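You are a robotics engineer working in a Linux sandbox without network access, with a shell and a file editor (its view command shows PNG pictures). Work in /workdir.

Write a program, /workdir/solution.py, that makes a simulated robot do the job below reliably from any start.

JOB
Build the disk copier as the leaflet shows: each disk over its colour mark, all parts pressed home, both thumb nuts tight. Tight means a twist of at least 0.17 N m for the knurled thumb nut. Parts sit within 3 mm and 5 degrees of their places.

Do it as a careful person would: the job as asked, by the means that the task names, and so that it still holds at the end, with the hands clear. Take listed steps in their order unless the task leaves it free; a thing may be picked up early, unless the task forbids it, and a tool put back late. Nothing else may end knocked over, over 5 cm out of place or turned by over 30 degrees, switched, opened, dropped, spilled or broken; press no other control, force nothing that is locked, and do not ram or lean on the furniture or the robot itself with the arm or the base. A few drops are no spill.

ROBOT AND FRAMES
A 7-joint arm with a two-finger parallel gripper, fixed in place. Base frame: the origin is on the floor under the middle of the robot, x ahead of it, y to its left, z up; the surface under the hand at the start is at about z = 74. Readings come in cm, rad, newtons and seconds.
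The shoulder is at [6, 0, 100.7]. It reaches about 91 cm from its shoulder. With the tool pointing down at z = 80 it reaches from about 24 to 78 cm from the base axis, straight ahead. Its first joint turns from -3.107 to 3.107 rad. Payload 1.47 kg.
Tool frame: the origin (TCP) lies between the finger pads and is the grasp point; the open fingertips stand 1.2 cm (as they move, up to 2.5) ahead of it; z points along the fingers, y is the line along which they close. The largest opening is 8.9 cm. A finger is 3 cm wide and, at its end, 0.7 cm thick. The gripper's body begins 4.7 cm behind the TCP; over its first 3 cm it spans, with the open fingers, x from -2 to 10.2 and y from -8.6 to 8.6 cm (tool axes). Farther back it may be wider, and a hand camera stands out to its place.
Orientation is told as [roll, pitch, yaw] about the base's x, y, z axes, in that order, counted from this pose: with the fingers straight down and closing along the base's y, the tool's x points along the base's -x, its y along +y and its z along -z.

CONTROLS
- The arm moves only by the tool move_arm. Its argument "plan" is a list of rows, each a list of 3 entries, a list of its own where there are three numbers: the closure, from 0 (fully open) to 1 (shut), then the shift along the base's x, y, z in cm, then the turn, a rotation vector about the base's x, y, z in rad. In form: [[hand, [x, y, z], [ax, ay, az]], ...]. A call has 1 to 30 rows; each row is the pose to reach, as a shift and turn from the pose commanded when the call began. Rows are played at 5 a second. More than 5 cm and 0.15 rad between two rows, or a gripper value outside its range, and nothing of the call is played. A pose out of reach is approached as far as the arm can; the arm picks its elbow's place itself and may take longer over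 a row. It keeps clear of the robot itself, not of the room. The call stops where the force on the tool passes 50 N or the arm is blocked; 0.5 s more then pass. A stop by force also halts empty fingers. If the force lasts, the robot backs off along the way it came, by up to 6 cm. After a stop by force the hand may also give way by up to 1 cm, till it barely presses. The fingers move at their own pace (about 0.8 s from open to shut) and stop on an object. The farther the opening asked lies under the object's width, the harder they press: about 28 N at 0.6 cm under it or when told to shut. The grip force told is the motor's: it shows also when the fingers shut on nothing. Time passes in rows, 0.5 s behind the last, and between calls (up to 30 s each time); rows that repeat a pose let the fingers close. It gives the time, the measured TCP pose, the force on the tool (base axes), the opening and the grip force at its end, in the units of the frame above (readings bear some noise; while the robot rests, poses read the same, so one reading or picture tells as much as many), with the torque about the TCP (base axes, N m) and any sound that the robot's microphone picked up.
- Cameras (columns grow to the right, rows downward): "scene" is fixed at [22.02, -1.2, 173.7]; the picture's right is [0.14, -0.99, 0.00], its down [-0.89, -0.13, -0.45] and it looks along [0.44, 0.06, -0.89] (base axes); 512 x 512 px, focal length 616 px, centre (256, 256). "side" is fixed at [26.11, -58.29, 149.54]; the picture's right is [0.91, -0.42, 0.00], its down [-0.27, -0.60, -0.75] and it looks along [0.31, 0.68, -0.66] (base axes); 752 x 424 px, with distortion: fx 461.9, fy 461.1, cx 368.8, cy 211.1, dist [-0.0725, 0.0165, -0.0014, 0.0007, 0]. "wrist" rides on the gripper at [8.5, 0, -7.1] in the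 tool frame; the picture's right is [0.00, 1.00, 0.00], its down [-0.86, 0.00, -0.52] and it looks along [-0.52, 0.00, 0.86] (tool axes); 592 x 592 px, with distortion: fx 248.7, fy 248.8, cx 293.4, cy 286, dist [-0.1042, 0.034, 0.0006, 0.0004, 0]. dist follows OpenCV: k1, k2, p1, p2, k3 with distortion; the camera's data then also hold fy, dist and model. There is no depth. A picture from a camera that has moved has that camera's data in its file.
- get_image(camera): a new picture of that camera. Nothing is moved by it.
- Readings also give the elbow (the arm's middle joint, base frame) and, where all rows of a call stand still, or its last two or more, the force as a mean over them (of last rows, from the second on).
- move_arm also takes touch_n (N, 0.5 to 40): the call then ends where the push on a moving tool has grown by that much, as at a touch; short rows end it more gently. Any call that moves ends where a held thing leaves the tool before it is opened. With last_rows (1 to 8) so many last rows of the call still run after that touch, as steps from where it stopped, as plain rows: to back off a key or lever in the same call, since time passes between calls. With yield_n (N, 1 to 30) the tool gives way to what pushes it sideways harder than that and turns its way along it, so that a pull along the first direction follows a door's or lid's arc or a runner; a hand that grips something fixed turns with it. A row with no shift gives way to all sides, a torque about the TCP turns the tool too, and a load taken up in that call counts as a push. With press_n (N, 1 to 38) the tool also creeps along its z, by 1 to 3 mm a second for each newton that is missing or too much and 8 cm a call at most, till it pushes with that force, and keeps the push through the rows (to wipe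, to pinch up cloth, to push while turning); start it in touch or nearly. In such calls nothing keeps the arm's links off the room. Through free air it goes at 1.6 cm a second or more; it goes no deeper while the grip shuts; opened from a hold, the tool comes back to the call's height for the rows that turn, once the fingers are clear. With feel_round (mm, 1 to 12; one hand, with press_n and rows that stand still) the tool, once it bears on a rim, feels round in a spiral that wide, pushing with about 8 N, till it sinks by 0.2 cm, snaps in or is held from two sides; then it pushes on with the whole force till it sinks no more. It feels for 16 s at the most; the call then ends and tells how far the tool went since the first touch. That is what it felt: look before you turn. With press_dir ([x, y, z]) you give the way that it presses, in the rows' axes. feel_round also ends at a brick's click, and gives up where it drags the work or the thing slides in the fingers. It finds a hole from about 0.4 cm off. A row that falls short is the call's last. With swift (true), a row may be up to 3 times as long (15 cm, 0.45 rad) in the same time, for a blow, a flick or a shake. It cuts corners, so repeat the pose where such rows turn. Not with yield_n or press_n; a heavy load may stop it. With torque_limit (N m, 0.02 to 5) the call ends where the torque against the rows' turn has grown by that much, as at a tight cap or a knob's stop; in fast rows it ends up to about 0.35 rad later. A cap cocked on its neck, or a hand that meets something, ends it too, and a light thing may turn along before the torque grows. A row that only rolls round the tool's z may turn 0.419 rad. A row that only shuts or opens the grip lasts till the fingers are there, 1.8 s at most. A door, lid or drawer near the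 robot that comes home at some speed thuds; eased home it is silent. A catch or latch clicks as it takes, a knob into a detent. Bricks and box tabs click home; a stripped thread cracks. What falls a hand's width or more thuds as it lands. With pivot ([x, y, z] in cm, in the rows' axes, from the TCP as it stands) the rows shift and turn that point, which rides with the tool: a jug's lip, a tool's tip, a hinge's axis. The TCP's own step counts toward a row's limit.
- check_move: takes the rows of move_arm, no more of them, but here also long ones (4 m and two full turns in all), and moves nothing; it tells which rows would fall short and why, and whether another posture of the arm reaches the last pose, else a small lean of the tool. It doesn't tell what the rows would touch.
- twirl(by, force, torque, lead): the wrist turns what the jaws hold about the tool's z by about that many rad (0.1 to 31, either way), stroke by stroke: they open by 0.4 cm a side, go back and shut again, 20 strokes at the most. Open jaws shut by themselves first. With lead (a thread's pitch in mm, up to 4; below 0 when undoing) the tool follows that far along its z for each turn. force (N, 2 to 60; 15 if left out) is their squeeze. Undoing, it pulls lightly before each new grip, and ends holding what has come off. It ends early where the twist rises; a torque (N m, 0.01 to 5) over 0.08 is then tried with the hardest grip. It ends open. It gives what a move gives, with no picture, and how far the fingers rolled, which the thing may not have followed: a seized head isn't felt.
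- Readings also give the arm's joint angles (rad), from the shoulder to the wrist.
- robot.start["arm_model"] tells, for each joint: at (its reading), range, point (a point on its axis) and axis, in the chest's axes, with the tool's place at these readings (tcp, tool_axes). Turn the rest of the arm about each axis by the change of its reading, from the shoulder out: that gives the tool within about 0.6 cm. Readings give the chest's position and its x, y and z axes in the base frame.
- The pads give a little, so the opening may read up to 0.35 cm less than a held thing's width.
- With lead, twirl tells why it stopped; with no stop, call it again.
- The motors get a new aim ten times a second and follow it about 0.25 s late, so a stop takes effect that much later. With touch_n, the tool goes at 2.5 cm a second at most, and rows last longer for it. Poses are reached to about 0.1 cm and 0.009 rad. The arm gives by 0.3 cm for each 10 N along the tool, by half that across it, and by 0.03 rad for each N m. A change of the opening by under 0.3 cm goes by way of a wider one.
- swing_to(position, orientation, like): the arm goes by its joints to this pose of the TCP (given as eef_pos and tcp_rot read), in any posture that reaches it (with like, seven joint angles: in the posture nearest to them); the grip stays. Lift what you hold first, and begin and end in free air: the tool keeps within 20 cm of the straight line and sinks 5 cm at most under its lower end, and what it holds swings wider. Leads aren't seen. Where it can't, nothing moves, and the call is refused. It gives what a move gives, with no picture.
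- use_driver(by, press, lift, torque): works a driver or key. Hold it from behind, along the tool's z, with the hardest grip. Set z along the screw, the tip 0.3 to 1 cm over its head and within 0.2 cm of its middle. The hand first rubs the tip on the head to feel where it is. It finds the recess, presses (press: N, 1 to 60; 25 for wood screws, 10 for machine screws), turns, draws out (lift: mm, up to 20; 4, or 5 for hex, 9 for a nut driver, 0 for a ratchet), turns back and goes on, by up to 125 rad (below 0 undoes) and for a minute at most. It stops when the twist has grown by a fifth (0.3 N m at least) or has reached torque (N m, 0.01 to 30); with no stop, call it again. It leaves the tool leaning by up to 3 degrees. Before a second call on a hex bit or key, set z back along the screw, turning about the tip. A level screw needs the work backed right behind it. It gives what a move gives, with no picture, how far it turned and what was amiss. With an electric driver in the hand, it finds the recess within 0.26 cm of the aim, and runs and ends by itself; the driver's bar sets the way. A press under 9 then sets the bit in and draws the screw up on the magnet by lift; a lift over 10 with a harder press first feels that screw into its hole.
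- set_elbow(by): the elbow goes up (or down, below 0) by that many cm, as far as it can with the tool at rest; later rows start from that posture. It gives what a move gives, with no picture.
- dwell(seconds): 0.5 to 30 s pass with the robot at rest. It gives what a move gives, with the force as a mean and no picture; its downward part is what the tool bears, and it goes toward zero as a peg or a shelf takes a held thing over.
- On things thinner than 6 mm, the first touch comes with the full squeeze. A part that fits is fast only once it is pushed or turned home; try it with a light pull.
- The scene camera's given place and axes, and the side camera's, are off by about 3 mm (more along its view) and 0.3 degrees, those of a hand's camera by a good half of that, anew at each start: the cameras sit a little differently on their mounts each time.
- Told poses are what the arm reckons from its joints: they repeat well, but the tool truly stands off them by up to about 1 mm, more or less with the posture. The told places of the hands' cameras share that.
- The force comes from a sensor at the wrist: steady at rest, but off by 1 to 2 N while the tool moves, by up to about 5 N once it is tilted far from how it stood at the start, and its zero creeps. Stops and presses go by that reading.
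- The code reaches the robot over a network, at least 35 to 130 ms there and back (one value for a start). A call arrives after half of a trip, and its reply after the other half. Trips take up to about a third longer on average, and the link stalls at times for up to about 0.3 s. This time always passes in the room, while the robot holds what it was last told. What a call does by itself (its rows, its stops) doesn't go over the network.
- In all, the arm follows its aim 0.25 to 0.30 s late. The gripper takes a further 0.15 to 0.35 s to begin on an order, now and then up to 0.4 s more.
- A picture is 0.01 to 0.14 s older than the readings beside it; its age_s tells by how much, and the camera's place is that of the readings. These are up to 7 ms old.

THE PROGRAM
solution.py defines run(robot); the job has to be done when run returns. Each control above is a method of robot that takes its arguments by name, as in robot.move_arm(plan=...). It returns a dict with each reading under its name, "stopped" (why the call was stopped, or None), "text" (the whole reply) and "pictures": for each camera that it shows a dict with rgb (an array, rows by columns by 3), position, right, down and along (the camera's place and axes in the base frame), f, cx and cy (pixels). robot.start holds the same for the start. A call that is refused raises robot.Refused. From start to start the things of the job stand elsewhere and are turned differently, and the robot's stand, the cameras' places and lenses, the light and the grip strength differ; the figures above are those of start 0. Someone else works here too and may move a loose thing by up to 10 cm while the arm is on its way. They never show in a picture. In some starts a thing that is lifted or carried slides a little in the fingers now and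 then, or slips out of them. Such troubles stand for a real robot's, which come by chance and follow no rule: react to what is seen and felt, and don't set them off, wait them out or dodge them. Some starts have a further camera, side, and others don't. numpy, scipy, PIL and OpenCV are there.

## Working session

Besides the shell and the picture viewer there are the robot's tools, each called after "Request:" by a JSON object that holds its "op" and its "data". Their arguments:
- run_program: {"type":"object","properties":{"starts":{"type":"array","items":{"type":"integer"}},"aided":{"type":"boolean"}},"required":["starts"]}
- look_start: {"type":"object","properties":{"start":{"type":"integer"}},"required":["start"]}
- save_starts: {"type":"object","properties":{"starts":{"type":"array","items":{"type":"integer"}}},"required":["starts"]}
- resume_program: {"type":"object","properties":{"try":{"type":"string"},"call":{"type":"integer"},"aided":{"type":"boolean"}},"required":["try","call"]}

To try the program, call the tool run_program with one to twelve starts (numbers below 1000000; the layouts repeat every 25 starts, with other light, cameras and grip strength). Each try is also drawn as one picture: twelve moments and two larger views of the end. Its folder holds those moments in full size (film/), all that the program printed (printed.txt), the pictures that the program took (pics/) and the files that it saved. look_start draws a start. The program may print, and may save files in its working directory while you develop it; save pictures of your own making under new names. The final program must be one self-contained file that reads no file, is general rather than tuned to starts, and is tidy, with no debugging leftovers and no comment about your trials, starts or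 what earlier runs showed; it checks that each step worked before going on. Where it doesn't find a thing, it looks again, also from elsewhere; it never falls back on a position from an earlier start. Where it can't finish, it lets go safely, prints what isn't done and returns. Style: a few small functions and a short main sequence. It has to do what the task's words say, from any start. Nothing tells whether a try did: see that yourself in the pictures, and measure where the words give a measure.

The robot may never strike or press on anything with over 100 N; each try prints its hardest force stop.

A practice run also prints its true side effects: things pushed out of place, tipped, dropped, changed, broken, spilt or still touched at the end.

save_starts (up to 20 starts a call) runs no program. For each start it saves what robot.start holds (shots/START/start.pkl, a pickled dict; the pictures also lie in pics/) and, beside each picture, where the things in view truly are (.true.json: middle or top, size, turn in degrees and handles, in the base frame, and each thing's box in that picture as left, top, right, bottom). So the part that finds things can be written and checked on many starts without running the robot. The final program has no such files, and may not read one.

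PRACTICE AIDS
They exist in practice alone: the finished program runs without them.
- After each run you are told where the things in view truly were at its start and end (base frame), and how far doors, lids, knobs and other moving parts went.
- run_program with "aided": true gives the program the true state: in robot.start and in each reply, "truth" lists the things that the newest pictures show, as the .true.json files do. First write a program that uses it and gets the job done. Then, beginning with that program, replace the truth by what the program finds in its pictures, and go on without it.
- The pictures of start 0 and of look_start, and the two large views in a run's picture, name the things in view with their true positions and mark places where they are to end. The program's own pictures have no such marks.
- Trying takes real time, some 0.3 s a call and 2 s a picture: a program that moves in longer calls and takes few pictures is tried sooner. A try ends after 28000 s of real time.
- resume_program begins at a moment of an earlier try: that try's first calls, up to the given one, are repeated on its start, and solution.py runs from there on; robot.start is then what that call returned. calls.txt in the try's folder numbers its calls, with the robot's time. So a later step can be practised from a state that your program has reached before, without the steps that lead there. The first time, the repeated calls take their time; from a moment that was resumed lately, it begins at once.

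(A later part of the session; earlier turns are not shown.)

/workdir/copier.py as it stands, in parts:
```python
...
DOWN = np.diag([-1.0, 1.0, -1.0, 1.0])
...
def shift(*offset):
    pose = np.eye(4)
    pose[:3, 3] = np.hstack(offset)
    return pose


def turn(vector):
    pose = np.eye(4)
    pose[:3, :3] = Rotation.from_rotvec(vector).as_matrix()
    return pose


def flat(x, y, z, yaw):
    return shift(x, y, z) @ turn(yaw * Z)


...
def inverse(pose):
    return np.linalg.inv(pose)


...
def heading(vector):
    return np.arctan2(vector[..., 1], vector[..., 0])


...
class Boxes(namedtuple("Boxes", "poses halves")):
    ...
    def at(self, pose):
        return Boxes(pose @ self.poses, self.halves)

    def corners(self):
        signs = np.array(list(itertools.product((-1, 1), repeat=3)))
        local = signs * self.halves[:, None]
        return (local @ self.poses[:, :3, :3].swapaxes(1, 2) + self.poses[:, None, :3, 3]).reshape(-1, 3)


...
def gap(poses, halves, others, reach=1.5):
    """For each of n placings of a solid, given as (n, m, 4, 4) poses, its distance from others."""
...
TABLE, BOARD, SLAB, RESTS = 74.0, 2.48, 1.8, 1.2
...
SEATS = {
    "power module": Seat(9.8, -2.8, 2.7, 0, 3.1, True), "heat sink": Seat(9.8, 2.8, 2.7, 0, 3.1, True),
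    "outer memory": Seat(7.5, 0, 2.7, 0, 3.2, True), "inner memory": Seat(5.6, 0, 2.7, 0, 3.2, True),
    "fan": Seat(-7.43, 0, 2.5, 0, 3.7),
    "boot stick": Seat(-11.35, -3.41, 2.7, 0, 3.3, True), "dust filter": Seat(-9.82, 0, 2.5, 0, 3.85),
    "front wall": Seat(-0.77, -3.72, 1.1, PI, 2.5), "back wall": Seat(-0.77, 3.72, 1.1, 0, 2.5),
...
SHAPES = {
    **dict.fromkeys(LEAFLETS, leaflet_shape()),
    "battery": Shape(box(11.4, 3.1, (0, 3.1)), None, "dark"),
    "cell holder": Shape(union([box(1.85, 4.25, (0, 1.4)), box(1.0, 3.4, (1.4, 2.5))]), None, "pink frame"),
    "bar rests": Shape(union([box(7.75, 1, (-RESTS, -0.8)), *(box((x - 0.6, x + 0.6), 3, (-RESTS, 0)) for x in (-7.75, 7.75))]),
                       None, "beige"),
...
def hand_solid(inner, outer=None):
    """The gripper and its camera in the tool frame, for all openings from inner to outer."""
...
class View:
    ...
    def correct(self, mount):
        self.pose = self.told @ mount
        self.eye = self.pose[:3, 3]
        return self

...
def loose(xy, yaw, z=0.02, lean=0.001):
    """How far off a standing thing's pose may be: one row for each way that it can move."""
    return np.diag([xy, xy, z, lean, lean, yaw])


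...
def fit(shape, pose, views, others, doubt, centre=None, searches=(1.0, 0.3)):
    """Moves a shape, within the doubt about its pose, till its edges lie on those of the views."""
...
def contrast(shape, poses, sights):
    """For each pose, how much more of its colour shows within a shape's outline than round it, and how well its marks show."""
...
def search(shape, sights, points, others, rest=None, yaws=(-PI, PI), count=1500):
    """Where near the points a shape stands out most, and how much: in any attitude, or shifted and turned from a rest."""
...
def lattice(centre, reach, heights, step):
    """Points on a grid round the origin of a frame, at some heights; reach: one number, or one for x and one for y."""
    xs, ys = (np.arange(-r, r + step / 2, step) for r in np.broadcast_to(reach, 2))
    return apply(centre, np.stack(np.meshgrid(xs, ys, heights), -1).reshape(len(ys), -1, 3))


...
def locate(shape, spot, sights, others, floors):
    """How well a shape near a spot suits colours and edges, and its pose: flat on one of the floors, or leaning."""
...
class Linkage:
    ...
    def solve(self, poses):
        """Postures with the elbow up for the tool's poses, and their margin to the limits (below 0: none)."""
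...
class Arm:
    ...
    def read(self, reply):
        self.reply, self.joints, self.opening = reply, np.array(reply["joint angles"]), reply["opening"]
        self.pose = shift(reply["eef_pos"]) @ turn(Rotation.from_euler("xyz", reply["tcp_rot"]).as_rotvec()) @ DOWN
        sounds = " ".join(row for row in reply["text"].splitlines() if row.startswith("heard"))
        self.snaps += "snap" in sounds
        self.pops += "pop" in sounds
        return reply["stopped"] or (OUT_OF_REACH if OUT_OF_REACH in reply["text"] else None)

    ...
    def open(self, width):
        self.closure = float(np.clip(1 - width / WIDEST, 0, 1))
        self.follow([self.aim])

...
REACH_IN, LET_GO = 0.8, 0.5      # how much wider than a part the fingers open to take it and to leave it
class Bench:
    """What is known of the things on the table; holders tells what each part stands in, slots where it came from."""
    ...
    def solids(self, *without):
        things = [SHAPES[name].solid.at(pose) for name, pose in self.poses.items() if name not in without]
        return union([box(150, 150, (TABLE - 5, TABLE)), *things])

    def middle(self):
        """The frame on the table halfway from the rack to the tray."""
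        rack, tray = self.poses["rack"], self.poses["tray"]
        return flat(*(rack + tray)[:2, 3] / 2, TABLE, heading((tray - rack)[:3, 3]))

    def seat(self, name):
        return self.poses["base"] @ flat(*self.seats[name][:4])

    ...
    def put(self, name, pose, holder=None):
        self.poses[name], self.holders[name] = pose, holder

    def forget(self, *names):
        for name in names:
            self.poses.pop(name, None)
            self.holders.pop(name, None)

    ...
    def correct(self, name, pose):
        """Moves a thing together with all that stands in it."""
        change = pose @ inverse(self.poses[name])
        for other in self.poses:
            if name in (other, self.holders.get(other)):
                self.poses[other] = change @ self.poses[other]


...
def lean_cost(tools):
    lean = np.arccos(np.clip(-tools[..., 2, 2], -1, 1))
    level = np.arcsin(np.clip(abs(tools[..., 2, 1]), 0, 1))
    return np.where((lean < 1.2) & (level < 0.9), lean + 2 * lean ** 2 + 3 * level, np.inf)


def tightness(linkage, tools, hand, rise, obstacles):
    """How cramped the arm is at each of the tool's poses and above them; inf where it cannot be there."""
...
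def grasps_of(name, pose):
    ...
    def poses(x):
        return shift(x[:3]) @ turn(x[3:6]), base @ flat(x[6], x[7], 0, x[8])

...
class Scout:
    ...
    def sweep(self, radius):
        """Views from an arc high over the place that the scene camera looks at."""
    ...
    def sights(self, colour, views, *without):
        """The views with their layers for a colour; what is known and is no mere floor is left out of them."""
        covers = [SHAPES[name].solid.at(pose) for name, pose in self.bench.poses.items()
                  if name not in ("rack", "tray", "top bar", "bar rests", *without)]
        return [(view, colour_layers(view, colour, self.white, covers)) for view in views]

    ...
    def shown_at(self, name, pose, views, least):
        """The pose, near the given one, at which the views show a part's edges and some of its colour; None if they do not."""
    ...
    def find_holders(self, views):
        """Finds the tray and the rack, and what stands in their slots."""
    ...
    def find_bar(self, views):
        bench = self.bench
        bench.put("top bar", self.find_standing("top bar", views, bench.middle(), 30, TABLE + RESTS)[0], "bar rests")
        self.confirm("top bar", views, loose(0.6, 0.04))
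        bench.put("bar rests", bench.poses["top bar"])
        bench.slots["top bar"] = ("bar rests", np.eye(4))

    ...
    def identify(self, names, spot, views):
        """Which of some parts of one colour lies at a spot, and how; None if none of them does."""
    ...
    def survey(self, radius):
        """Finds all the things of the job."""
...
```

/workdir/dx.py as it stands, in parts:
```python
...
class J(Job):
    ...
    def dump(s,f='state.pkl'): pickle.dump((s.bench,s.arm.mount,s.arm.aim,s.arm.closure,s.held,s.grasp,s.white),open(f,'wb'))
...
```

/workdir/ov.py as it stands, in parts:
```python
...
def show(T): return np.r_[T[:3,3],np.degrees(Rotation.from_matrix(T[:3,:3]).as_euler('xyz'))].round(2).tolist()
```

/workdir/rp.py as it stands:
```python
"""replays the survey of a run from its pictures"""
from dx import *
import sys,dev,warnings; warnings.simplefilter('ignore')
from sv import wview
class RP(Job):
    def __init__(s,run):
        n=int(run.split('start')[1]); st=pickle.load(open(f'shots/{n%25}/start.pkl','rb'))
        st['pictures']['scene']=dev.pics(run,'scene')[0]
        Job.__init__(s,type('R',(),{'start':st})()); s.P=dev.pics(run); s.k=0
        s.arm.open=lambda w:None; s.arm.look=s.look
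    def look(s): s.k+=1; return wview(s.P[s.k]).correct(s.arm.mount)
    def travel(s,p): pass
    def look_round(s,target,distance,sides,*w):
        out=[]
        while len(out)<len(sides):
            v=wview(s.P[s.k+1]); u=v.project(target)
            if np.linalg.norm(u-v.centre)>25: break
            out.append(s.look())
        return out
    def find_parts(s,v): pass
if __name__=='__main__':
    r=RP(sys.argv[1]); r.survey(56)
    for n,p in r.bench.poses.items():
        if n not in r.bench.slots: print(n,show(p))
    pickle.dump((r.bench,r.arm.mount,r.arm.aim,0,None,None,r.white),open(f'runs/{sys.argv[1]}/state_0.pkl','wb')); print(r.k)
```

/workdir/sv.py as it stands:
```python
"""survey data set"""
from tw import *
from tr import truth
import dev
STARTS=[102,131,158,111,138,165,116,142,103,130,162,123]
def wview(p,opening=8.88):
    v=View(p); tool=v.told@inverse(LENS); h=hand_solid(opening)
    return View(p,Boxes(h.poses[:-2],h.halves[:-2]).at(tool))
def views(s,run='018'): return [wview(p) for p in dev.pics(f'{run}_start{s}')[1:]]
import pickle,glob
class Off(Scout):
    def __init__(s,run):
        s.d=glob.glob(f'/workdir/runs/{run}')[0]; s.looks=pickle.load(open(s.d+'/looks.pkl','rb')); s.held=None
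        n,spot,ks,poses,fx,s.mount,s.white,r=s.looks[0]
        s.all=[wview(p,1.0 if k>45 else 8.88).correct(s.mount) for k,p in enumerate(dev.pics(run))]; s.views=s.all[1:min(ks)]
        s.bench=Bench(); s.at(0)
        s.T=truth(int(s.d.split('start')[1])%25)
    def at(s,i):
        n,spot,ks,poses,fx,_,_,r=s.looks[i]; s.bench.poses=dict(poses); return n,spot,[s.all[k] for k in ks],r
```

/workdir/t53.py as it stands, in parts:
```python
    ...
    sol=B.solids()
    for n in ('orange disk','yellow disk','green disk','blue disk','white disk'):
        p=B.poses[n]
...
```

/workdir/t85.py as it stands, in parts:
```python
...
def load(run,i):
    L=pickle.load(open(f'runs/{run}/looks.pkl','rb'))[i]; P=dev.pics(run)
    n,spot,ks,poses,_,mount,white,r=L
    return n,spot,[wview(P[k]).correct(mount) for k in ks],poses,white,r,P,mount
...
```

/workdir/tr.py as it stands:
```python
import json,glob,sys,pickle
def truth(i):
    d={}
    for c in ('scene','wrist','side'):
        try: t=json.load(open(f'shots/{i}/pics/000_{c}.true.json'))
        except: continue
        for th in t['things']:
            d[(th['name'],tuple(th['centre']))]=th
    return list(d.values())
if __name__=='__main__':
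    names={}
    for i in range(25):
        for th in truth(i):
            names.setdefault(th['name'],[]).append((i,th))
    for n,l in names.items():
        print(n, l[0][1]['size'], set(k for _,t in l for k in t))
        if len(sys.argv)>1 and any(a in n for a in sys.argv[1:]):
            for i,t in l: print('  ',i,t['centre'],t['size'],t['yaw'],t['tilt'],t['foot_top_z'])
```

```bash
cd /workdir; cat > t96.py <<'E'
from rp import *
import time
from tr import truth
r=RP(sys.argv[1]); n=int(sys.argv[1].split('start')[1])
T=truth(n%25); print({k:show(v) for k,v in T.items() if k in('base','rack','tray','top bar')} if isinstance(T,dict) else T)
for k0 in map(int,sys.argv[2:]):
    r.k=k0; r.bench=Bench(); t=time.time()
    views=r.sweep(56); r.find_holders(views); r.find_bar(views)
    print({k:show(r.bench.poses[k]) for k in('rack','tray','top bar')},r.white)
    shape=SHAPES['base']; c=r.bench.middle()
    points = lattice(c, 30, [TABLE - c[2, 3] + 2 * shape.solid.halves[0, 2]], 1.0)
    S=r.sights(shape.colour, views)
    pose, merit = search(shape, S, points, r.bench.solids('base'), shift(TABLE * Z))
    print(show(pose),merit,time.time()-t,flush=True)
    pickle.dump((r.bench,r.white),open(f'/tmp/b_{n}_{k0}.pkl','wb'))
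    ims=[np.hstack([v.rgb if hasattr(v,'rgb') else r.P[k0+1+i]['rgb'] for i,(v,l) in enumerate(S) if i in(2,3,4)]),np.hstack([(255*np.clip(np.dstack([l[...,0],l[...,1],l[...,-1]]),0,1)).astype(np.uint8) for i,(v,l) in enumerate(S) if i in(2,3,4)])]
    cv2.imwrite(f'o{k0}.png',np.vstack([i.astype(np.uint8) for i in ims])[...,::-1])
E
timeout 200 python t96.py 034_start921 0 7
```

```text
[{'name': 'disk copier base', 'centre': [58.1, -1.2, 81.9], 'size': [26.0, 10.0, 15.9], 'yaw': -89.0, 'tilt': 0, 'foot_top_z': [74.0, 89.9], 'box': [295, 156, 411, 314]}, {'name': 'ribbed guide wall', 'centre': [59.6, 22.5, 78.8], 'size': [10.4, 0.8, 8.8], 'yaw': -88.0, 'tilt': 1, 'foot_top_z': [74.4, 83.2], 'box': [246, 282, 295, 363]}, {'name': 'ribbed guide wall', 'centre': [54.1, 22.3, 78.8], 'size': [10.4, 0.8, 8.8], 'yaw': -88.0, 'tilt': 1, 'foot_top_z': [74.4, 83.2], 'box': [279, 293, 325, 377]}, {'name': 'square case fan', 'centre': [39.1, 5.0, 77.0], 'size': [1.5, 6.0, 6.0], 'yaw': 158.0, 'tilt': 0, 'foot_top_z': [74.0, 80.0], 'box': [426, 281, 462, 329]}, {'name': 'white dust filter', 'centre': [48.4, 22.1, 78.3], 'size': [0.5, 6.2, 7.8], 'yaw': 2.0, 'tilt': 0, 'foot_top_z': [74.4, 82.2], 'box': [325, 328, 350, 382]}, {'name': 'top bar', 'centre': [69.6, -0.5, 75.5], 'size': [26.2, 4.8, 0.6], 'yaw': -92.0, 'tilt': 0, 'foot_top_z': [75.2, 75.8], 'box': [262, 199, 350, 284]}, {'name': 'copier memory module', 'centre': [69.1, -26.0, 76.3], 'size': [0.3, 6.8, 3.0], 'yaw': -92.0, 'tilt': 1, 'foot_top_z': [74.8, 77.8], 'box': [355, 163, 382, 179]}, {'name': 'copier memory module', 'centre': [69.0, -30.0, 76.3], 'size': [0.3, 6.8, 3.0], 'yaw': -92.0, 'tilt': 1, 'foot_top_z': [74.8, 77.8], 'box': [364, 156, 391, 168]}, {'name': 'gold heat sink', 'centre': [46.5, 9.1, 75.0], 'size': [2.4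, 2.4, 2.0], 'yaw': -13.0, 'tilt': 0, 'foot_top_z': [74.0, 76.0], 'box': [380, 303, 401, 326]}, {'name': 'black power module', 'centre': [70.8, -3.0, 76.7], 'size': [2.2, 3.0, 1.8], 'yaw': -65.0, 'tilt': 0, 'foot_top_z': [75.8, 77.6], 'box': [295, 216, 313, 231]}, {'name': 'purple boot stick', 'centre': [52.7, -20.1, 77.2], 'size': [0.8, 1.7, 4.5], 'yaw': -92.0, 'tilt': 0, 'foot_top_z': [75.0, 79.5], 'box': [422, 191, 431, 209]}, {'name': 'red disk caddy', 'centre': [68.4, 21.6, 80.1], 'size': [1.0, 7.0, 11.5], 'yaw': -88.0, 'tilt': 0, 'foot_top_z': [74.4, 85.9], 'box': [204, 266, 253, 324]}, {'name': 'orange disk caddy', 'centre': [68.2, 28.7, 80.1], 'size': [1.0, 7.0, 11.5], 'yaw': -88.0, 'tilt': 0, 'foot_top_z': [74.4, 85.9], 'box': [172, 295, 224, 356]}, {'name': 'yellow disk caddy', 'centre': [68.5, 16.8, 80.1], 'size': [1.0, 7.0, 11.5], 'yaw': -88.0, 'tilt': 0, 'foot_top_z': [74.4, 85.9], 'box': [224, 248, 270, 304]}, {'name': 'green disk caddy', 'centre': [68.3, 24.0, 80.1], 'size': [1.0, 7.0, 11.5], 'yaw': -88.0, 'tilt': 0, 'foot_top_z': [74.4, 85.9], 'box': [194, 275, 244, 334]}, {'name': 'blue disk caddy', 'centre': [68.5, 19.2, 80.1], 'size': [1.0, 7.0, 11.5], 'yaw': -88.0, 'tilt': 0, 'foot_top_z': [74.4, 85.9], 'box': [215, 257, 262, 314]}]
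{'rack': [59.27, 22.65, 74.0, 0.0, -0.02, -88.09], 'tray': [62.1, -25.13, 74.0, -0.0, 0.0, -91.49], 'top bar': [69.6, -0.33, 75.22, -0.01, -0.0, 87.64]} [179.033 174.056 155.911]
[58.49, -1.19, 74.0, 0.0, 0.0, -89.77] 0.49445093470836143 10.376826524734497
{'rack': [59.26, 22.67, 74.0, -0.01, -0.02, -88.14], 'tray': [62.11, -25.14, 74.0, -0.01, 0.01, -91.51], 'top bar': [69.62, -0.33, 75.22, -0.01, -0.0, 87.79]} [181.342 175.88  157.777]
[38.09, -4.4, 74.0, 0.0, 0.0, 99.43] 0.16524728666960203 9.226410627365112
```

View /workdir/o7.png

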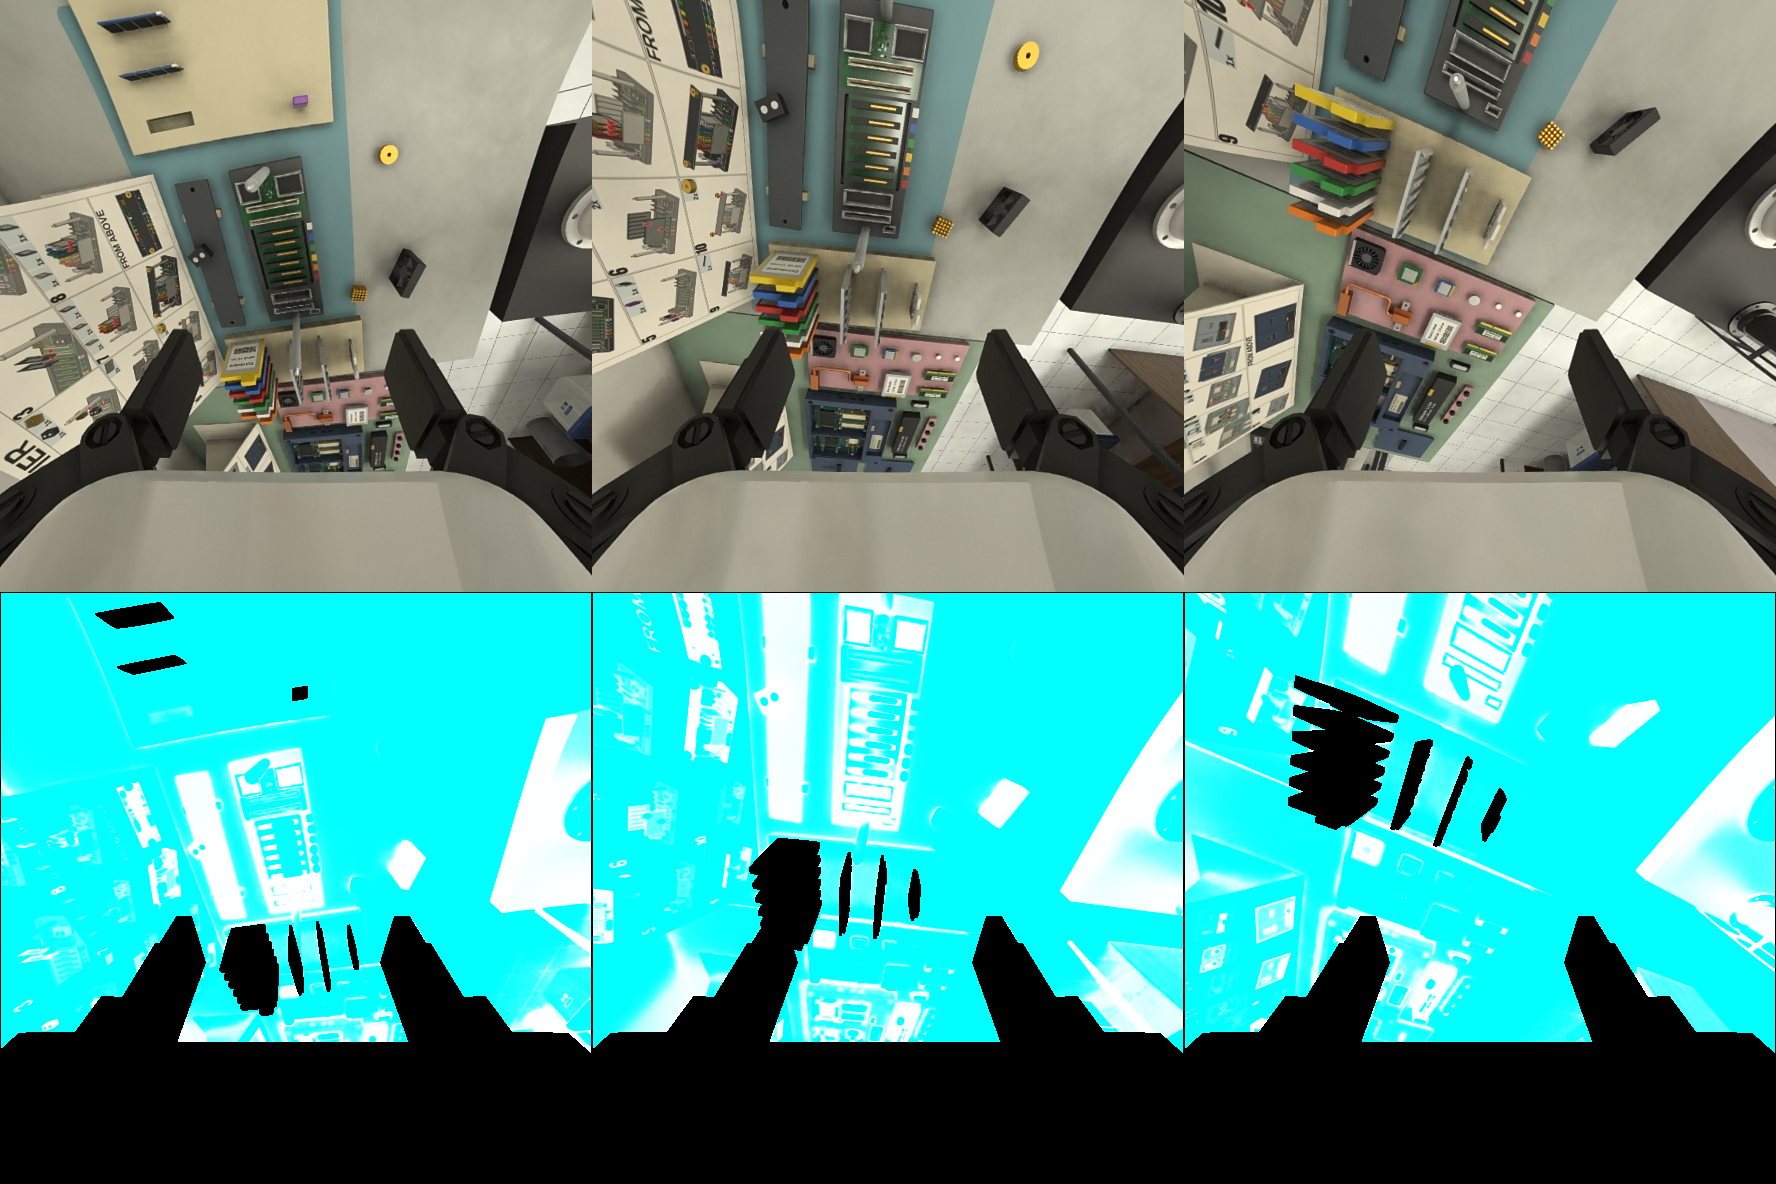

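```bash
cd /workdir; sed -n 40,62p src/20_parts.py; ls runs | tr '\n' ' '; grep -l "Looking again" runs/*/printed.txt | while read f; do echo $f; grep "Looking again" $f; done
```

```text
def patch(x, y, z, half_x, half_y):
    return box((x - half_x, x + half_x), (y - half_y, y + half_y), (z, z))


def face_ring(radius, x, z):
    return ring(radius, 0, z, x, 16)[..., [2, 0, 1]]


def base_shape():
    rims = [(9.8, 2.8, 3.09, 1.48, 1.49), (9.8, -2.8, 3.07, 1.4, 1.79), (7.5, 0, 3.16, 0.37, 3.69),
            (5.6, 0, 3.16, 0.37, 3.69), (-7.52, 0, 3.65, 0.97, 3.31), (-9.9, 0, 3.83, 0.485, 3.41),
            (-11.47, -3.44, 3.29, 0.46, 0.9)]
    marks = [patch(x, -4.68, BOARD, 0.5, 0.37) for x in DISK_X]
    tongues = [patch(x, -0.7, 3.045, 0.11, 1.51) for x in DISK_X]
    slots = [patch(-0.78, y, BOARD, 5.25, 0.22) for y in (-3.77, 3.77)]
    body = box(12.91, 4.95, (0, BOARD - 0.03))
    sockets = [box((x - a, x + a), (y - b, y + b), (0, z)) for x, y, z, a, b in rims]
    posts = [cylinder(r, (0, z), x) for x in (-POST_X, POST_X) for r, z in ((0.63, POST_TOP), (0.27, STUD_TOP))]
    rings = [ring(r, x, 0, z) for x in (-POST_X, POST_X) for r, z in ((0.6, POST_TOP), (0.15, STUD_TOP))]
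    edges = edges_of(body, *marks, *tongues, *slots, *(patch(*rim) for rim in rims))
    return Shape(union([body, *sockets, *posts]), np.concatenate([edges, *rings]), "dark")


003_start2 004_start0 005_start0 006_start0 007_start0 008_start7 009_start7 010_start0 010_start4 010_start7 011_start4 012_start4 013_start4 014_start32 014_start57 014_start7 015_start7 016_start7 017_start7 018_start102 018_start103 018_start111 018_start116 018_start123 018_start130 018_start131 018_start138 018_start142 018_start158 018_start162 018_start165 019_start200 019_start202 019_start206 019_start211 019_start215 019_start217 020_start300 020_start305 020_start306 020_start309 020_start311 020_start315 020_start316 020_start317 021_start305 021_start306 021_start317 022_start306 023_start326 023_start327 023_start328 023_start333 023_start335 023_start343 023_start346 023_start348 024_start326 024_start327 024_start328 024_start333 024_start335 024_start343 024_start346 024_start348 025_start326 025_start327 025_start328 025_start333 025_start335 025_start343 025_start346 025_start348 026_start404 026_start407 026_start412 026_start413 026_start414 026_start419 026_start420 026_start422 027_start500 027_start501 027_start502 027_start504 027_start505 027_start510 027_start520 027_start524 028_start326 028_start327 028_start328 028_start333 028_start335 028_start343 028_start346 028_start348 029_start605 029_start606 029_start609 029_start611 029_start615 029_start616 029_start617 029_start624 030_start605 030_start606 030_start609 030_start624 031_start701 031_start703 031_start708 031_start711 031_start713 031_start716 031_start719 031_start722 032_start800 032_start802 032_start804 032_start807 032_start810 032_start812 032_start814 032_start818 033_start326 033_start327 033_start333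 033_start335 033_start343 033_start346 033_start810 033_start835 034_start905 034_start906 034_start909 034_start915 034_start917 034_start920 034_start921 034_start923 runs/020_start300/printed.txt
Looking again: the base was not found.
Looking again: the base does not show clearly.
runs/023_start328/printed.txt
Looking again: the fan was not found.
runs/034_start921/printed.txt
Looking again: the base was not found.
Looking again: the base does not show clearly.
```

```bash
cd /workdir; cat > t97.py <<'E'
from rp import *
import time
for run,ks in (('034_start921',(0,7)),('020_start300',(0,7))):
  r=RP(run)
  for k0 in ks:
    r.k=k0; r.bench=Bench()
    views=r.sweep(56); r.find_holders(views); r.find_bar(views)
    shape=SHAPES['base']; c=r.bench.middle(); S=r.sights(shape.colour, views)
    for reach in (30,30,30,15,15,15,8,8,8):
        t=time.time()
        points = lattice(c, reach, [TABLE - c[2, 3] + 2 * shape.solid.halves[0, 2]], 1.0)
        pose, merit = search(shape, S, points, r.bench.solids('base'), shift(TABLE * Z))
        print(run,k0,reach,show(inverse(c)@pose),round(merit,2),round(time.time()-t,1),flush=True)
E
cat > t98.py <<'E'
from rp import *
import time
r=RP('034_start915'); r.survey(56); b=r.bench
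for n in SEATS:
    if n=='white disk': break
    b.put(n,b.seat(n),'base')
b.forget('white disk')
V=[wview(r.P[k]).correct(r.arm.mount) for k in (114,115,116,117)]
A=sum(np.eye(3)-np.outer(v.pose[:3,2],v.pose[:3,2]) for v in V); spot=np.linalg.solve(A,sum((np.eye(3)-np.outer(v.pose[:3,2],v.pose[:3,2]))@v.eye for v in V))
print(spot); f=r.identify(['white disk'],spot,V); print(show(f[1])); b.put(*f)
for n,p in b.poses.items():
    if n not in SEATS: print(n,show(p))
pickle.dump((b,),open('runs/034_start915/state_w.pkl','wb'))
E
(timeout 280 python t97.py > t97.out 2>&1 &) ; timeout 280 python t98.py; sleep 1; cat t97.out
```

```text
[ 33.528 -71.145  77.223]
034_start921 0 30 [-0.18, -2.19, 0.0, 0.0, 0.0, -3.16] 0.49 3.1
034_start921 0 30 [-3.76, -2.23, 0.0, 0.0, 0.0, -1.23] 0.35 3.2
034_start921 0 30 [-0.33, -2.21, 0.0, 0.0, 0.0, 176.8] 0.47 4.1
034_start921 0 15 [-0.32, -2.16, 0.0, 0.0, 0.0, -2.72] 0.5 4.8
034_start921 0 15 [-0.34, -2.39, 0.0, 0.0, 0.0, -4.56] 0.49 4.5
034_start921 0 15 [-0.37, -2.2, 0.0, 0.0, 0.0, -3.04] 0.5 4.5
034_start921 0 8 [-0.36, -2.23, 0.0, 0.0, 0.0, -3.2] 0.5 3.7
034_start921 0 8 [-0.35, -2.11, 0.0, 0.0, 0.0, -2.97] 0.5 3.3
034_start921 0 8 [-0.31, -2.16, 0.0, 0.0, 0.0, -3.13] 0.5 4.1
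034_start921 7 30 [-0.47, -2.4, 0.0, 0.0, 0.0, -2.1] 0.5 4.2
Traceback (most recent call last):
  File "/workdir/t98.py", line 10, in <module>
    print(spot); f=r.identify(['white disk'],spot,V); print(show(f[1])); b.put(*f)
                                                                 ~^^^
TypeError: 'NoneType' object is not subscriptable
```

```bash
cd /workdir; python - <<'E'
s=open('t98.py').read()
a=s.index("print(spot)")
s=s[:a]+"""pickle.dump((b,r.arm.mount,r.white,spot),open('runs/034_start915/state_w.pkl','wb'))
for n,p in b.poses.items():
    if n not in SEATS: print(n,show(p))
"""
open('t98.py','w').write(s)
open('t99.py','w').write('''from rp import *
import time
r=RP('034_start915'); r.bench,mount,r.white,spot=pickle.load(open('runs/034_start915/state_w.pkl','rb')); b=r.bench
for ks in ((114,115,116,117),(136,137,138,139),(162,163,164,165),(184,185,186,187)):
  V=[wview(r.P[k]).correct(mount) for k in ks]
  A=sum(np.eye(3)-np.outer(v.pose[:3,2],v.pose[:3,2]) for v in V); spot=np.linalg.solve(A,sum((np.eye(3)-np.outer(v.pose[:3,2],v.pose[:3,2]))@v.eye for v in V))
  name='white disk'; sh=SHAPES[name]; S=r.sights(sh.colour,V); solids=b.solids()
  t=time.time()
  m,p=locate(sh,spot,S,solids,np.array([74.0])); f=fit(sh,p,V,solids,loose(0.1,0.02,0.1,0.02))
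  print(ks,spot.round(1),round(m,2),show(p),round(f.share,2),contrast(sh,p[None],S),r.shown_at(name,p,V,0.62) is not None,time.time()-t,flush=True)
  pickle.dump(p,open(f'/tmp/w_{ks[0]}.pkl','wb'))
  if ks[0]==114: cv2.imwrite('o.png',np.hstack([(255*l[...,0]).astype(np.uint8) for v,l in S]))
''')
E
timeout 200 python t98.py; timeout 200 python t99.py; cat t97.out; grep -n -A16 "^def disk_shape" src/20_parts.py
```

```text
tray [-19.58, -57.36, 74.0, -0.05, -0.03, -179.94]
rack [27.6, -57.32, 74.0, 0.01, 0.07, -179.94]
bar rests [3.69, -61.87, 75.2, -0.0, 0.01, 6.55]
base [7.69, -42.42, 74.0, -0.0, 0.04, 91.77]
first leaflet [4.56, -73.83, 74.0, 0.0, 0.0, 179.8]
second leaflet [74.49, -69.15, 74.0, 0.0, 0.0, 179.47]
battery [-51.24, -48.67, 74.0, 0.0, 0.0, -179.53]
cell holder [-33.6, -48.39, 74.0, 0.0, 0.0, -1.28]
(114, 115, 116, 117) [ 33.5 -71.1  77.2] 1.29 [38.46, -69.4, 75.67, 91.76, -70.99, -36.56] 0.8 [0.482] True 15.296066761016846
(136, 137, 138, 139) [ 35.  -74.2  75.5] 1.28 [38.49, -69.39, 75.59, 88.68, -70.77, -33.76] 0.81 [0.47] True 17.7715847492218
(162, 163, 164, 165) [ 37.  -71.5  75.4] 1.3 [38.46, -69.37, 75.76, 92.65, -70.77, -37.45] 0.81 [0.487] True 21.67415475845337
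(184, 185, 186, 187) [ 35.3 -74.2  76.7] 1.29 [38.47, -69.39, 75.57, 88.79, -70.83, -33.82] 0.81 [0.481] True 15.4163978099823
034_start921 0 30 [-0.18, -2.19, 0.0, 0.0, 0.0, -3.16] 0.49 3.1
034_start921 0 30 [-3.76, -2.23, 0.0, 0.0, 0.0, -1.23] 0.35 3.2
034_start921 0 30 [-0.33, -2.21, 0.0, 0.0, 0.0, 176.8] 0.47 4.1
034_start921 0 15 [-0.32, -2.16, 0.0, 0.0, 0.0, -2.72] 0.5 4.8
034_start921 0 15 [-0.34, -2.39, 0.0, 0.0, 0.0, -4.56] 0.49 4.5
034_start921 0 15 [-0.37, -2.2, 0.0, 0.0, 0.0, -3.04] 0.5 4.5
034_start921 0 8 [-0.36, -2.23, 0.0, 0.0, 0.0, -3.2] 0.5 3.7
034_start921 0 8 [-0.35, -2.11, 0.0, 0.0, 0.0, -2.97] 0.5 3.3
034_start921 0 8 [-0.31, -2.16, 0.0, 0.0, 0.0, -3.13] 0.5 4.1
034_start921 7 30 [-0.47, -2.4, 0.0, 0.0, 0.0, -2.1] 0.5 4.2
034_start921 7 30 [-2.91, -25.02, 0.0, 0.0, 0.0, -33.17] 0.16 4.2
034_start921 7 30 [-0.36, -2.26, 0.0, 0.0, 0.0, 179.16] 0.47 3.2
034_start921 7 15 [-0.24, -2.45, 0.0, 0.0, 0.0, -2.38] 0.5 4.0
034_start921 7 15 [-0.57, -2.3, 0.0, 0.0, 0.0, -1.69] 0.49 4.0
034_start921 7 15 [-0.24, -2.37, 0.0, 0.0, 0.0, -1.89] 0.5 4.5
034_start921 7 8 [-0.26, -2.5, 0.0, 0.0, 0.0, -2.67] 0.5 4.7
034_start921 7 8 [-0.29, -2.45, 0.0, 0.0, 0.0, -2.25] 0.5 3.8
034_start921 7 8 [-0.27, -2.35, 0.0, 0.0, 0.0, -2.06] 0.5 3.1
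020_start300 0 30 [0.21, -0.21, 0.0, 0.0, 0.0, 168.83] 0.46 3.6
020_start300 0 30 [0.22, -0.11, 0.0, 0.0, 0.0, -10.59] 0.48 4.3
020_start300 0 30 [0.24, -0.34, 0.0, 0.0, 0.0, -10.04] 0.48 4.6
020_start300 0 15 [0.18, -0.27, 0.0, 0.0, 0.0, -8.6] 0.48 4.1
020_start300 0 15 [0.21, -0.37, 0.0, 0.0, 0.0, -7.22] 0.48 3.7
020_start300 0 15 [0.25, -0.27, 0.0, 0.0, 0.0, -7.8] 0.49 3.0
020_start300 0 8 [0.21, -0.35, 0.0, 0.0, 0.0, -9.53] 0.48 5.2
020_start300 0 8 [0.21, -0.28, 0.0, 0.0, 0.0, -8.08] 0.48 3.0
020_start300 0 8 [0.19, -0.13, 0.0, 0.0, 0.0, -10.35] 0.48 3.4
020_start300 7 30 [0.73, -0.47, 0.0, 0.0, 0.0, 170.74] 0.44 4.2
020_start300 7 30 [0.69, -0.32, 0.0, 0.0, 0.0, -8.83] 0.45 4.0
020_start300 7 30 [0.72, -0.35, 0.0, 0.0, 0.0, -10.49] 0.45 4.4
020_start300 7 15 [0.77, -0.38, 0.0, 0.0, 0.0, -10.13] 0.45 3.5
020_start300 7 15 [0.71, -0.36, 0.0, 0.0, 0.0, -9.16] 0.46 4.6
020_start300 7 15 [0.3, -0.07, 0.0, 0.0, 0.0, -9.29] 0.45 4.6
020_start300 7 8 [0.82, -0.31, 0.0, 0.0, 0.0, -9.93] 0.45 4.3
020_start300 7 8 [0.31, -0.24, 0.0, 0.0, 0.0, -8.9] 0.45 4.5
020_start300 7 8 [0.88, -0.26, 0.0, 0.0, 0.0, -9.9] 0.46 4.7
80:def disk_shape(colour):
81-    panels = [box((x, x), 3.09, (0.3, 9.3)) for x in (-0.47, 0.47)] + [box((0.47, 0.47), 2.6, (2.55, 8.46))]
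82-    look = "pale" if colour == "white" else f"{colour} frame"
83-    return tabbed_shape(0.94, 7.0, 10.0, (-2.86, -0.56), 11.47, look, [np.eye(4)], [edges_of(*panels)])
84-
85-
86-def power_shape():
87-    caps = [ring(0.39, 0, y, 1.8, 8) for y in (-0.7, 0.7)]
88-    marks = np.concatenate([ring(r, 0, y, 1.8, 4)[:, 0] for r in (0.1, 0.47) for y in (-0.7, 0.7)])
89-    return block_shape(2.2, 3.0, (0, 1.8), "black", HALF_TURNS, caps)._replace(marks=marks)
90-
91-
92-def sink_shape():
93-    rows = (-0.78, -0.26, 0.26, 0.78)
94-    slits = union(box((1.2, 1.2), (y - 0.08, y + 0.08), (0.4, 2.0)) for y in rows)
95-    sides = [outline(slits.at(quarter)) for quarter in QUARTER_TURNS]
96-    tops = [outline(patch(0, y, 2.0, 1.2, 0.08).at(quarter)) for y in rows for quarter in QUARTER_TURNS[:2]]
```

```bash
cd /workdir; cat > t100.py <<'E'
from rp import *
import time
r=RP('034_start915'); r.bench,mount,r.white,spot=pickle.load(open('runs/034_start915/state_w.pkl','rb')); b=r.bench
name='white disk'; p=pickle.load(open('/tmp/w_114.pkl','rb')); b.put(name,p); print(p.round(2), r.shoulder)
sh=SHAPES[name]; obs=b.solids(name); L=r.linkage
print(sh.solid.at(p).corners().round(1)[:8])
for width,tools,hold in grasps_of(name,p):
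    lc=lean_cost(p@tools); ok=lc<np.inf; tools,hold,lc=tools[ok],hold[ok],lc[ok]
    if not len(tools): print(width,'none'); continue
    snug=hand_solid(width+0.1); fits=gap(tools[:,None]@snug.poses,snug.halves,sh.solid)>0
    tools,hold,lc=tools[fits],hold[fits],lc[fits]
    T=p@tools; j,m=L.solve(T); m2=L.solve(shift(0,0,4)@T)[1]; hand=hand_solid(width,width+REACH_IN)
    room=gap(T[:,None]@hand.poses,hand.halves,obs); 
    c=tightness(L,T,hand,4,obs)
    print(round(width,2),len(T),'reach',(np.minimum(m,m2)>0.04).sum(),'room',(room>0.08).sum(),'both',((np.minimum(m,m2)>0.04)&(room>0.08)).sum(),'ok',(c<np.inf).sum())
    for k in np.argsort(-np.minimum(np.minimum(m,m2)*4,room))[:5]: print('    ',show(tools[k]),T[k,:3,2].round(2),round(m[k],2),round(m2[k],2),round(room[k],2),round(hold[k],1),c[k])
    for n in b.poses:
        if n!=name:
            g=gap(T[:,None]@hand.poses,hand.halves,SHAPES[n].solid.at(b.poses[n]))
            if (g<0.08).any(): print('       hit',n,(g<0.08).sum())
E
timeout 200 python t100.py
```

```text
[[  0.26  -0.78  -0.57  38.46]
 [ -0.19   0.54  -0.82 -69.4 ]
 [  0.95   0.33  -0.01  75.67]
 [  0.     0.     0.     1.  ]] [  6.     0.   100.68]
[[ 41.1 -71.2  74.1]
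 [ 35.3 -79.4  74. ]
 [ 35.6 -67.4  76.4]
 [ 29.9 -75.6  76.3]
 [ 41.3 -71.4  75. ]
 [ 35.6 -79.6  74.9]
 [ 35.9 -67.6  77.3]
 [ 30.1 -75.8  77.2]]
7.0 3920 reach 0 room 195 both 0 ok 0
     [2.12, 0.0, 7.07, -180.0, 67.5, 0.0] [-0.02  0.49 -0.87] -1.0 -1.0 -0.11 6.0 inf
     [1.96, 0.0, 6.68, -180.0, 67.5, 0.0] [-0.02  0.49 -0.87] -1.0 -1.0 -0.26 4.3 inf
     [1.59, 0.0, 6.52, -180.0, 67.5, 0.0] [-0.02  0.49 -0.87] -1.0 -1.0 -0.61 2.8 inf
     [1.22, 0.0, 6.37, -180.0, 67.5, 0.0] [-0.02  0.49 -0.87] -1.0 -1.0 -0.95 2.2 inf
     [0.76, 0.0, 6.18, -180.0, 67.5, 0.0] [-0.02  0.49 -0.87] -1.0 -1.0 -1.39 1.7 inf
       hit rack 1322
       hit first leaflet 470
2.3 577 reach 0 room 43 both 0 ok 0
     [-0.21, -1.71, 12.93, 180.0, 37.5, 0.0] [ 0.29  0.77 -0.57] -1.0 -1.0 -2.53 7.2 inf
     [0.45, -1.71, 13.12, 180.0, 37.5, 0.0] [ 0.29  0.77 -0.57] -1.0 -1.0 -1.91 6.9 inf
     [2.78, -1.71, 11.9, 180.0, 37.5, 0.0] [ 0.29  0.77 -0.57] -1.0 -1.0 0.31 13.6 inf
     [2.66, -1.71, 11.74, 180.0, 37.5, 0.0] [ 0.29  0.77 -0.57] -1.0 -1.0 0.2 11.0 inf
     [0.52, -1.71, 13.88, 180.0, 37.5, 0.0] [ 0.29  0.77 -0.57] -1.0 -1.0 -1.85 13.5 inf
0.94 none
7.0 509 reach 0 room 0 both 0 ok 0
     [1.91, 0.0, 9.9, 180.0, -30.0, 180.0] [ 0.36  0.81 -0.46] -1.0 -1.0 -3.04 10.0 inf
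     [1.91, 0.0, 9.9, 180.0, 30.0, 0.0] [ 0.36  0.81 -0.46] -1.0 -1.0 -1.25 10.0 inf
     [1.91, 0.0, 9.32, 180.0, -30.0, 180.0] [ 0.36  0.81 -0.46] -1.0 -1.0 -3.04 9.1 inf
     [1.91, 0.0, 9.32, 180.0, 30.0, 0.0] [ 0.36  0.81 -0.46] -1.0 -1.0 -1.24 9.1 inf
     [1.91, 0.0, 8.75, 180.0, -30.0, 180.0] [ 0.36  0.81 -0.46] -1.0 -1.0 -3.03 8.3 inf
       hit first leaflet 24
```

```bash
cd /workdir; grep -n -A62 "^class Linkage" src/40_arm.py; cat >> t100.py <<'E'
width,tools,hold=grasps_of(name,p)[0]
T=p@tools; j,m=L.solve(T); print(len(T),(m>0).sum())
for k in np.argsort(-m)[:10]: print(show(tools[k]),T[k,:3,3].round(1),T[k,:3,2].round(2),m[k],lean_cost(T[k]))
print(np.unique(np.round(tools[:,2,2],2)))
for lean in (0,0.3,0.6,0.9,1.1):
    t=flat(36,-73,77,heading(np.array([30,-73,0])))@turn(-lean*Y)@DOWN; print(lean,t[:3,2].round(2),L.solve(t[None]))
E
timeout 200 python t100.py | tail -22
```

```text
3:class Linkage:
4-    """The arm's kinematics, for many postures at once."""
5-
6-    def __init__(self, start):
7-        model, chest = start["arm_model"], frame(start["chest position"], start["chest axes"])
8-        self.zero, self.limits = np.array(model["at"]), np.array(model["range"])
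9-        self.points, self.axes = apply(chest, model["point"]), unit(np.array(model["axis"]) @ chest[:3, :3].T)
10-        self.tool = chest @ frame(model["tcp"], model["tool_axes"])
11-        pitch = self.axes[5]
12-        fore, wrist = (frame(self.points[5], [np.cross(pitch, along), pitch, along]) for along in self.axes[[4, 6]])
13-        self.links = union([box(5, 8, (-18, 5)).at(fore), box(8, 12, (-40, -14)).at(fore),
14-                            box((-12.2, 4.5), 5, (-6, 8)).at(wrist)])
15-        self.carriers = [4, 4, 5]
16-
17-    def motions(self, joints):
18-        """How each link has moved since the start."""
19-        turns = Rotation.from_rotvec(((joints - self.zero)[..., None] * self.axes).reshape(-1, 3))
20-        steps = np.tile(np.eye(4), (len(joints), 7, 1, 1))
21-        steps[..., :3, :3] = turns.as_matrix().reshape(-1, 7, 3, 3)
22-        steps[..., :3, 3] = self.points - np.einsum("njab,jb->nja", steps[..., :3, :3], self.points)
23-        for j in range(1, 7):
24-            steps[:, j] = steps[:, j - 1] @ steps[:, j]
25-        return steps
26-
27-    def tools(self, joints):
28-        return self.motions(joints)[:, -1] @ self.tool
29-
30-    def link_poses(self, joints):
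31-        return self.motions(joints)[:, self.carriers] @ self.links.poses
32-
33-    def solve(self, poses):
34-        """Postures with the elbow up for the tool's poses, and their margin to the limits (below 0: none)."""
35-        joints = np.tile([0, 0.5, 0, 1.4, 0, 1.2, 0.0], (len(poses), 1))
36-        joints[:, 0] = heading(poses[:, :3, 3] - 25 * poses[:, :3, 2] - self.points[0])
37-        joints[:, 6] = joints[:, 0] - heading(poses[:, :3, 0])
38-        for _ in range(10):
39-            motions = self.motions(joints)
40-            tools = motions[:, -1] @ self.tool
41-            axes = np.einsum("njab,jb->nja", motions[..., :3, :3], self.axes)
42-            points = np.einsum("njab,jb->nja", motions[..., :3, :3], self.points) + motions[..., :3, 3]
43-            slopes = np.concatenate([np.cross(axes, tools[:, None, :3, 3] - points) / 30, axes], axis=2)
44-            slopes[:, 2] = 0
45-            error = np.c_[(poses - tools)[:, :3, 3] / 30, rotation_between(tools, poses)]
46-            step = slopes @ np.linalg.solve(slopes.swapaxes(1, 2) @ slopes + 1e-3 * np.eye(6), error[..., None])
47-            joints += np.clip(step[..., 0], -0.5, 0.5)
48-            joints[:, 3] = np.maximum(joints[:, 3], 0.55)
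49-        joints[:, 6] = wrap(joints[:, 6])
50-        margins = np.c_[joints - self.limits[:, 0], self.limits[:, 1] - joints,
51-                        joints[:, 3] - 0.62, joints[:, 5] - 0.15, 1.9 - abs(joints[:, 4])]
52-        return joints, np.where(np.linalg.norm(error, axis=1) < 0.003, margins.min(1), -1)
53-
54-
55-def line(start, end, step=4.5):
56-    """The poses on the straight way from one pose to another."""
57-    way = step_between(start, end)
58-    count = int(max(np.linalg.norm(way[:3]) / step, np.linalg.norm(way[3:]) / 0.14)) + 1
59-    return np.array([twist(start[:3, 3], way * k / count) @ start for k in range(1, count + 1)])
60-
61-
62-OUT_OF_REACH = "out of reach"
63-
64-
65-def must(stopped):
     [1.91, 0.0, 9.9, 180.0, 30.0, 0.0] [ 0.36  0.81 -0.46] -1.0 -1.0 -1.25 10.0 inf
     [1.91, 0.0, 9.32, 180.0, -30.0, 180.0] [ 0.36  0.81 -0.46] -1.0 -1.0 -3.04 9.1 inf
     [1.91, 0.0, 9.32, 180.0, 30.0, 0.0] [ 0.36  0.81 -0.46] -1.0 -1.0 -1.24 9.1 inf
     [1.91, 0.0, 8.75, 180.0, -30.0, 180.0] [ 0.36  0.81 -0.46] -1.0 -1.0 -3.03 8.3 inf
       hit first leaflet 24
10852 0
[-1.16, 0.0, -1.53, 0.0, 7.5, 180.0] [ 39.  -67.9  74.6] [-0.6  -0.79 -0.13] -0.05629923373364243 inf
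[1.1, 0.0, -1.3, 0.0, 0.0, 180.0] [ 39.5 -68.5  76.7] [-0.57 -0.82 -0.01] -0.057334025050442494 inf
[0.8, 0.0, -1.3, 0.0, 0.0, 180.0] [ 39.4 -68.5  76.4] [-0.57 -0.82 -0.01] -0.058178204694209756 inf
[0.5, 0.0, -1.3, 0.0, 0.0, 180.0] [ 39.3 -68.4  76.2] [-0.57 -0.82 -0.01] -0.05937981407895809 inf
[-1.16, 0.0, -1.53, 0.0, -7.5, 0.0] [ 39.  -67.9  74.6] [-0.6  -0.79 -0.13] -0.059564901274297144 inf
[0.25, 0.0, -1.3, 0.0, 0.0, 180.0] [ 39.3 -68.4  75.9] [-0.57 -0.82 -0.01] -0.060658550989358684 inf
[1.1, 0.0, -1.3, 0.0, 0.0, 0.0] [ 39.5 -68.5  76.7] [-0.57 -0.82 -0.01] -0.060682271211500494 inf
[-0.66, 0.0, -1.46, 0.0, 7.5, 180.0] [ 39.1 -68.1  75.1] [-0.6  -0.79 -0.13] -0.06074860119043235 inf
[0.8, 0.0, -1.3, 0.0, 0.0, 0.0] [ 39.4 -68.5  76.4] [-0.57 -0.82 -0.01] -0.06154713503955789 inf
[0.0, 0.0, -1.3, 0.0, 0.0, 180.0] [ 39.2 -68.3  75.7] [-0.57 -0.82 -0.01] -0.062194343567726684 inf
[-1.   -0.99 -0.97 -0.92 -0.87 -0.79 -0.71 -0.61 -0.5  -0.38 -0.26 -0.13 -0.    0.13  0.26  0.38  0.5   0.61  0.71  0.79  0.87  0.92  0.97  0.99  1.  ]
0 [ 0.  0. -1.] (array([[-1.181,  1.5  ,  0.   ,  0.55 ,  0.   ,  1.505,  3.142]]), array([-1.]))
0.3 [ 0.11 -0.27 -0.96] (array([[-1.181,  1.299,  0.   ,  0.641,  0.   ,  0.901,  3.142]]), array([-0.087]))
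0.6 [ 0.21 -0.52 -0.83] (array([[-1.181,  1.062,  0.   ,  1.246,  0.   ,  0.234,  3.141]]), array([-0.087]))
0.9 [ 0.3  -0.72 -0.62] (array([[-1.181,  1.093,  0.   ,  1.419, -0.   , -0.27 , -3.141]]), array([-0.42]))
1.1 [ 0.34 -0.82 -0.45] (array([[-1.181,  1.189,  0.   ,  1.41 , -0.   , -0.557, -3.141]]), array([-0.707]))
```

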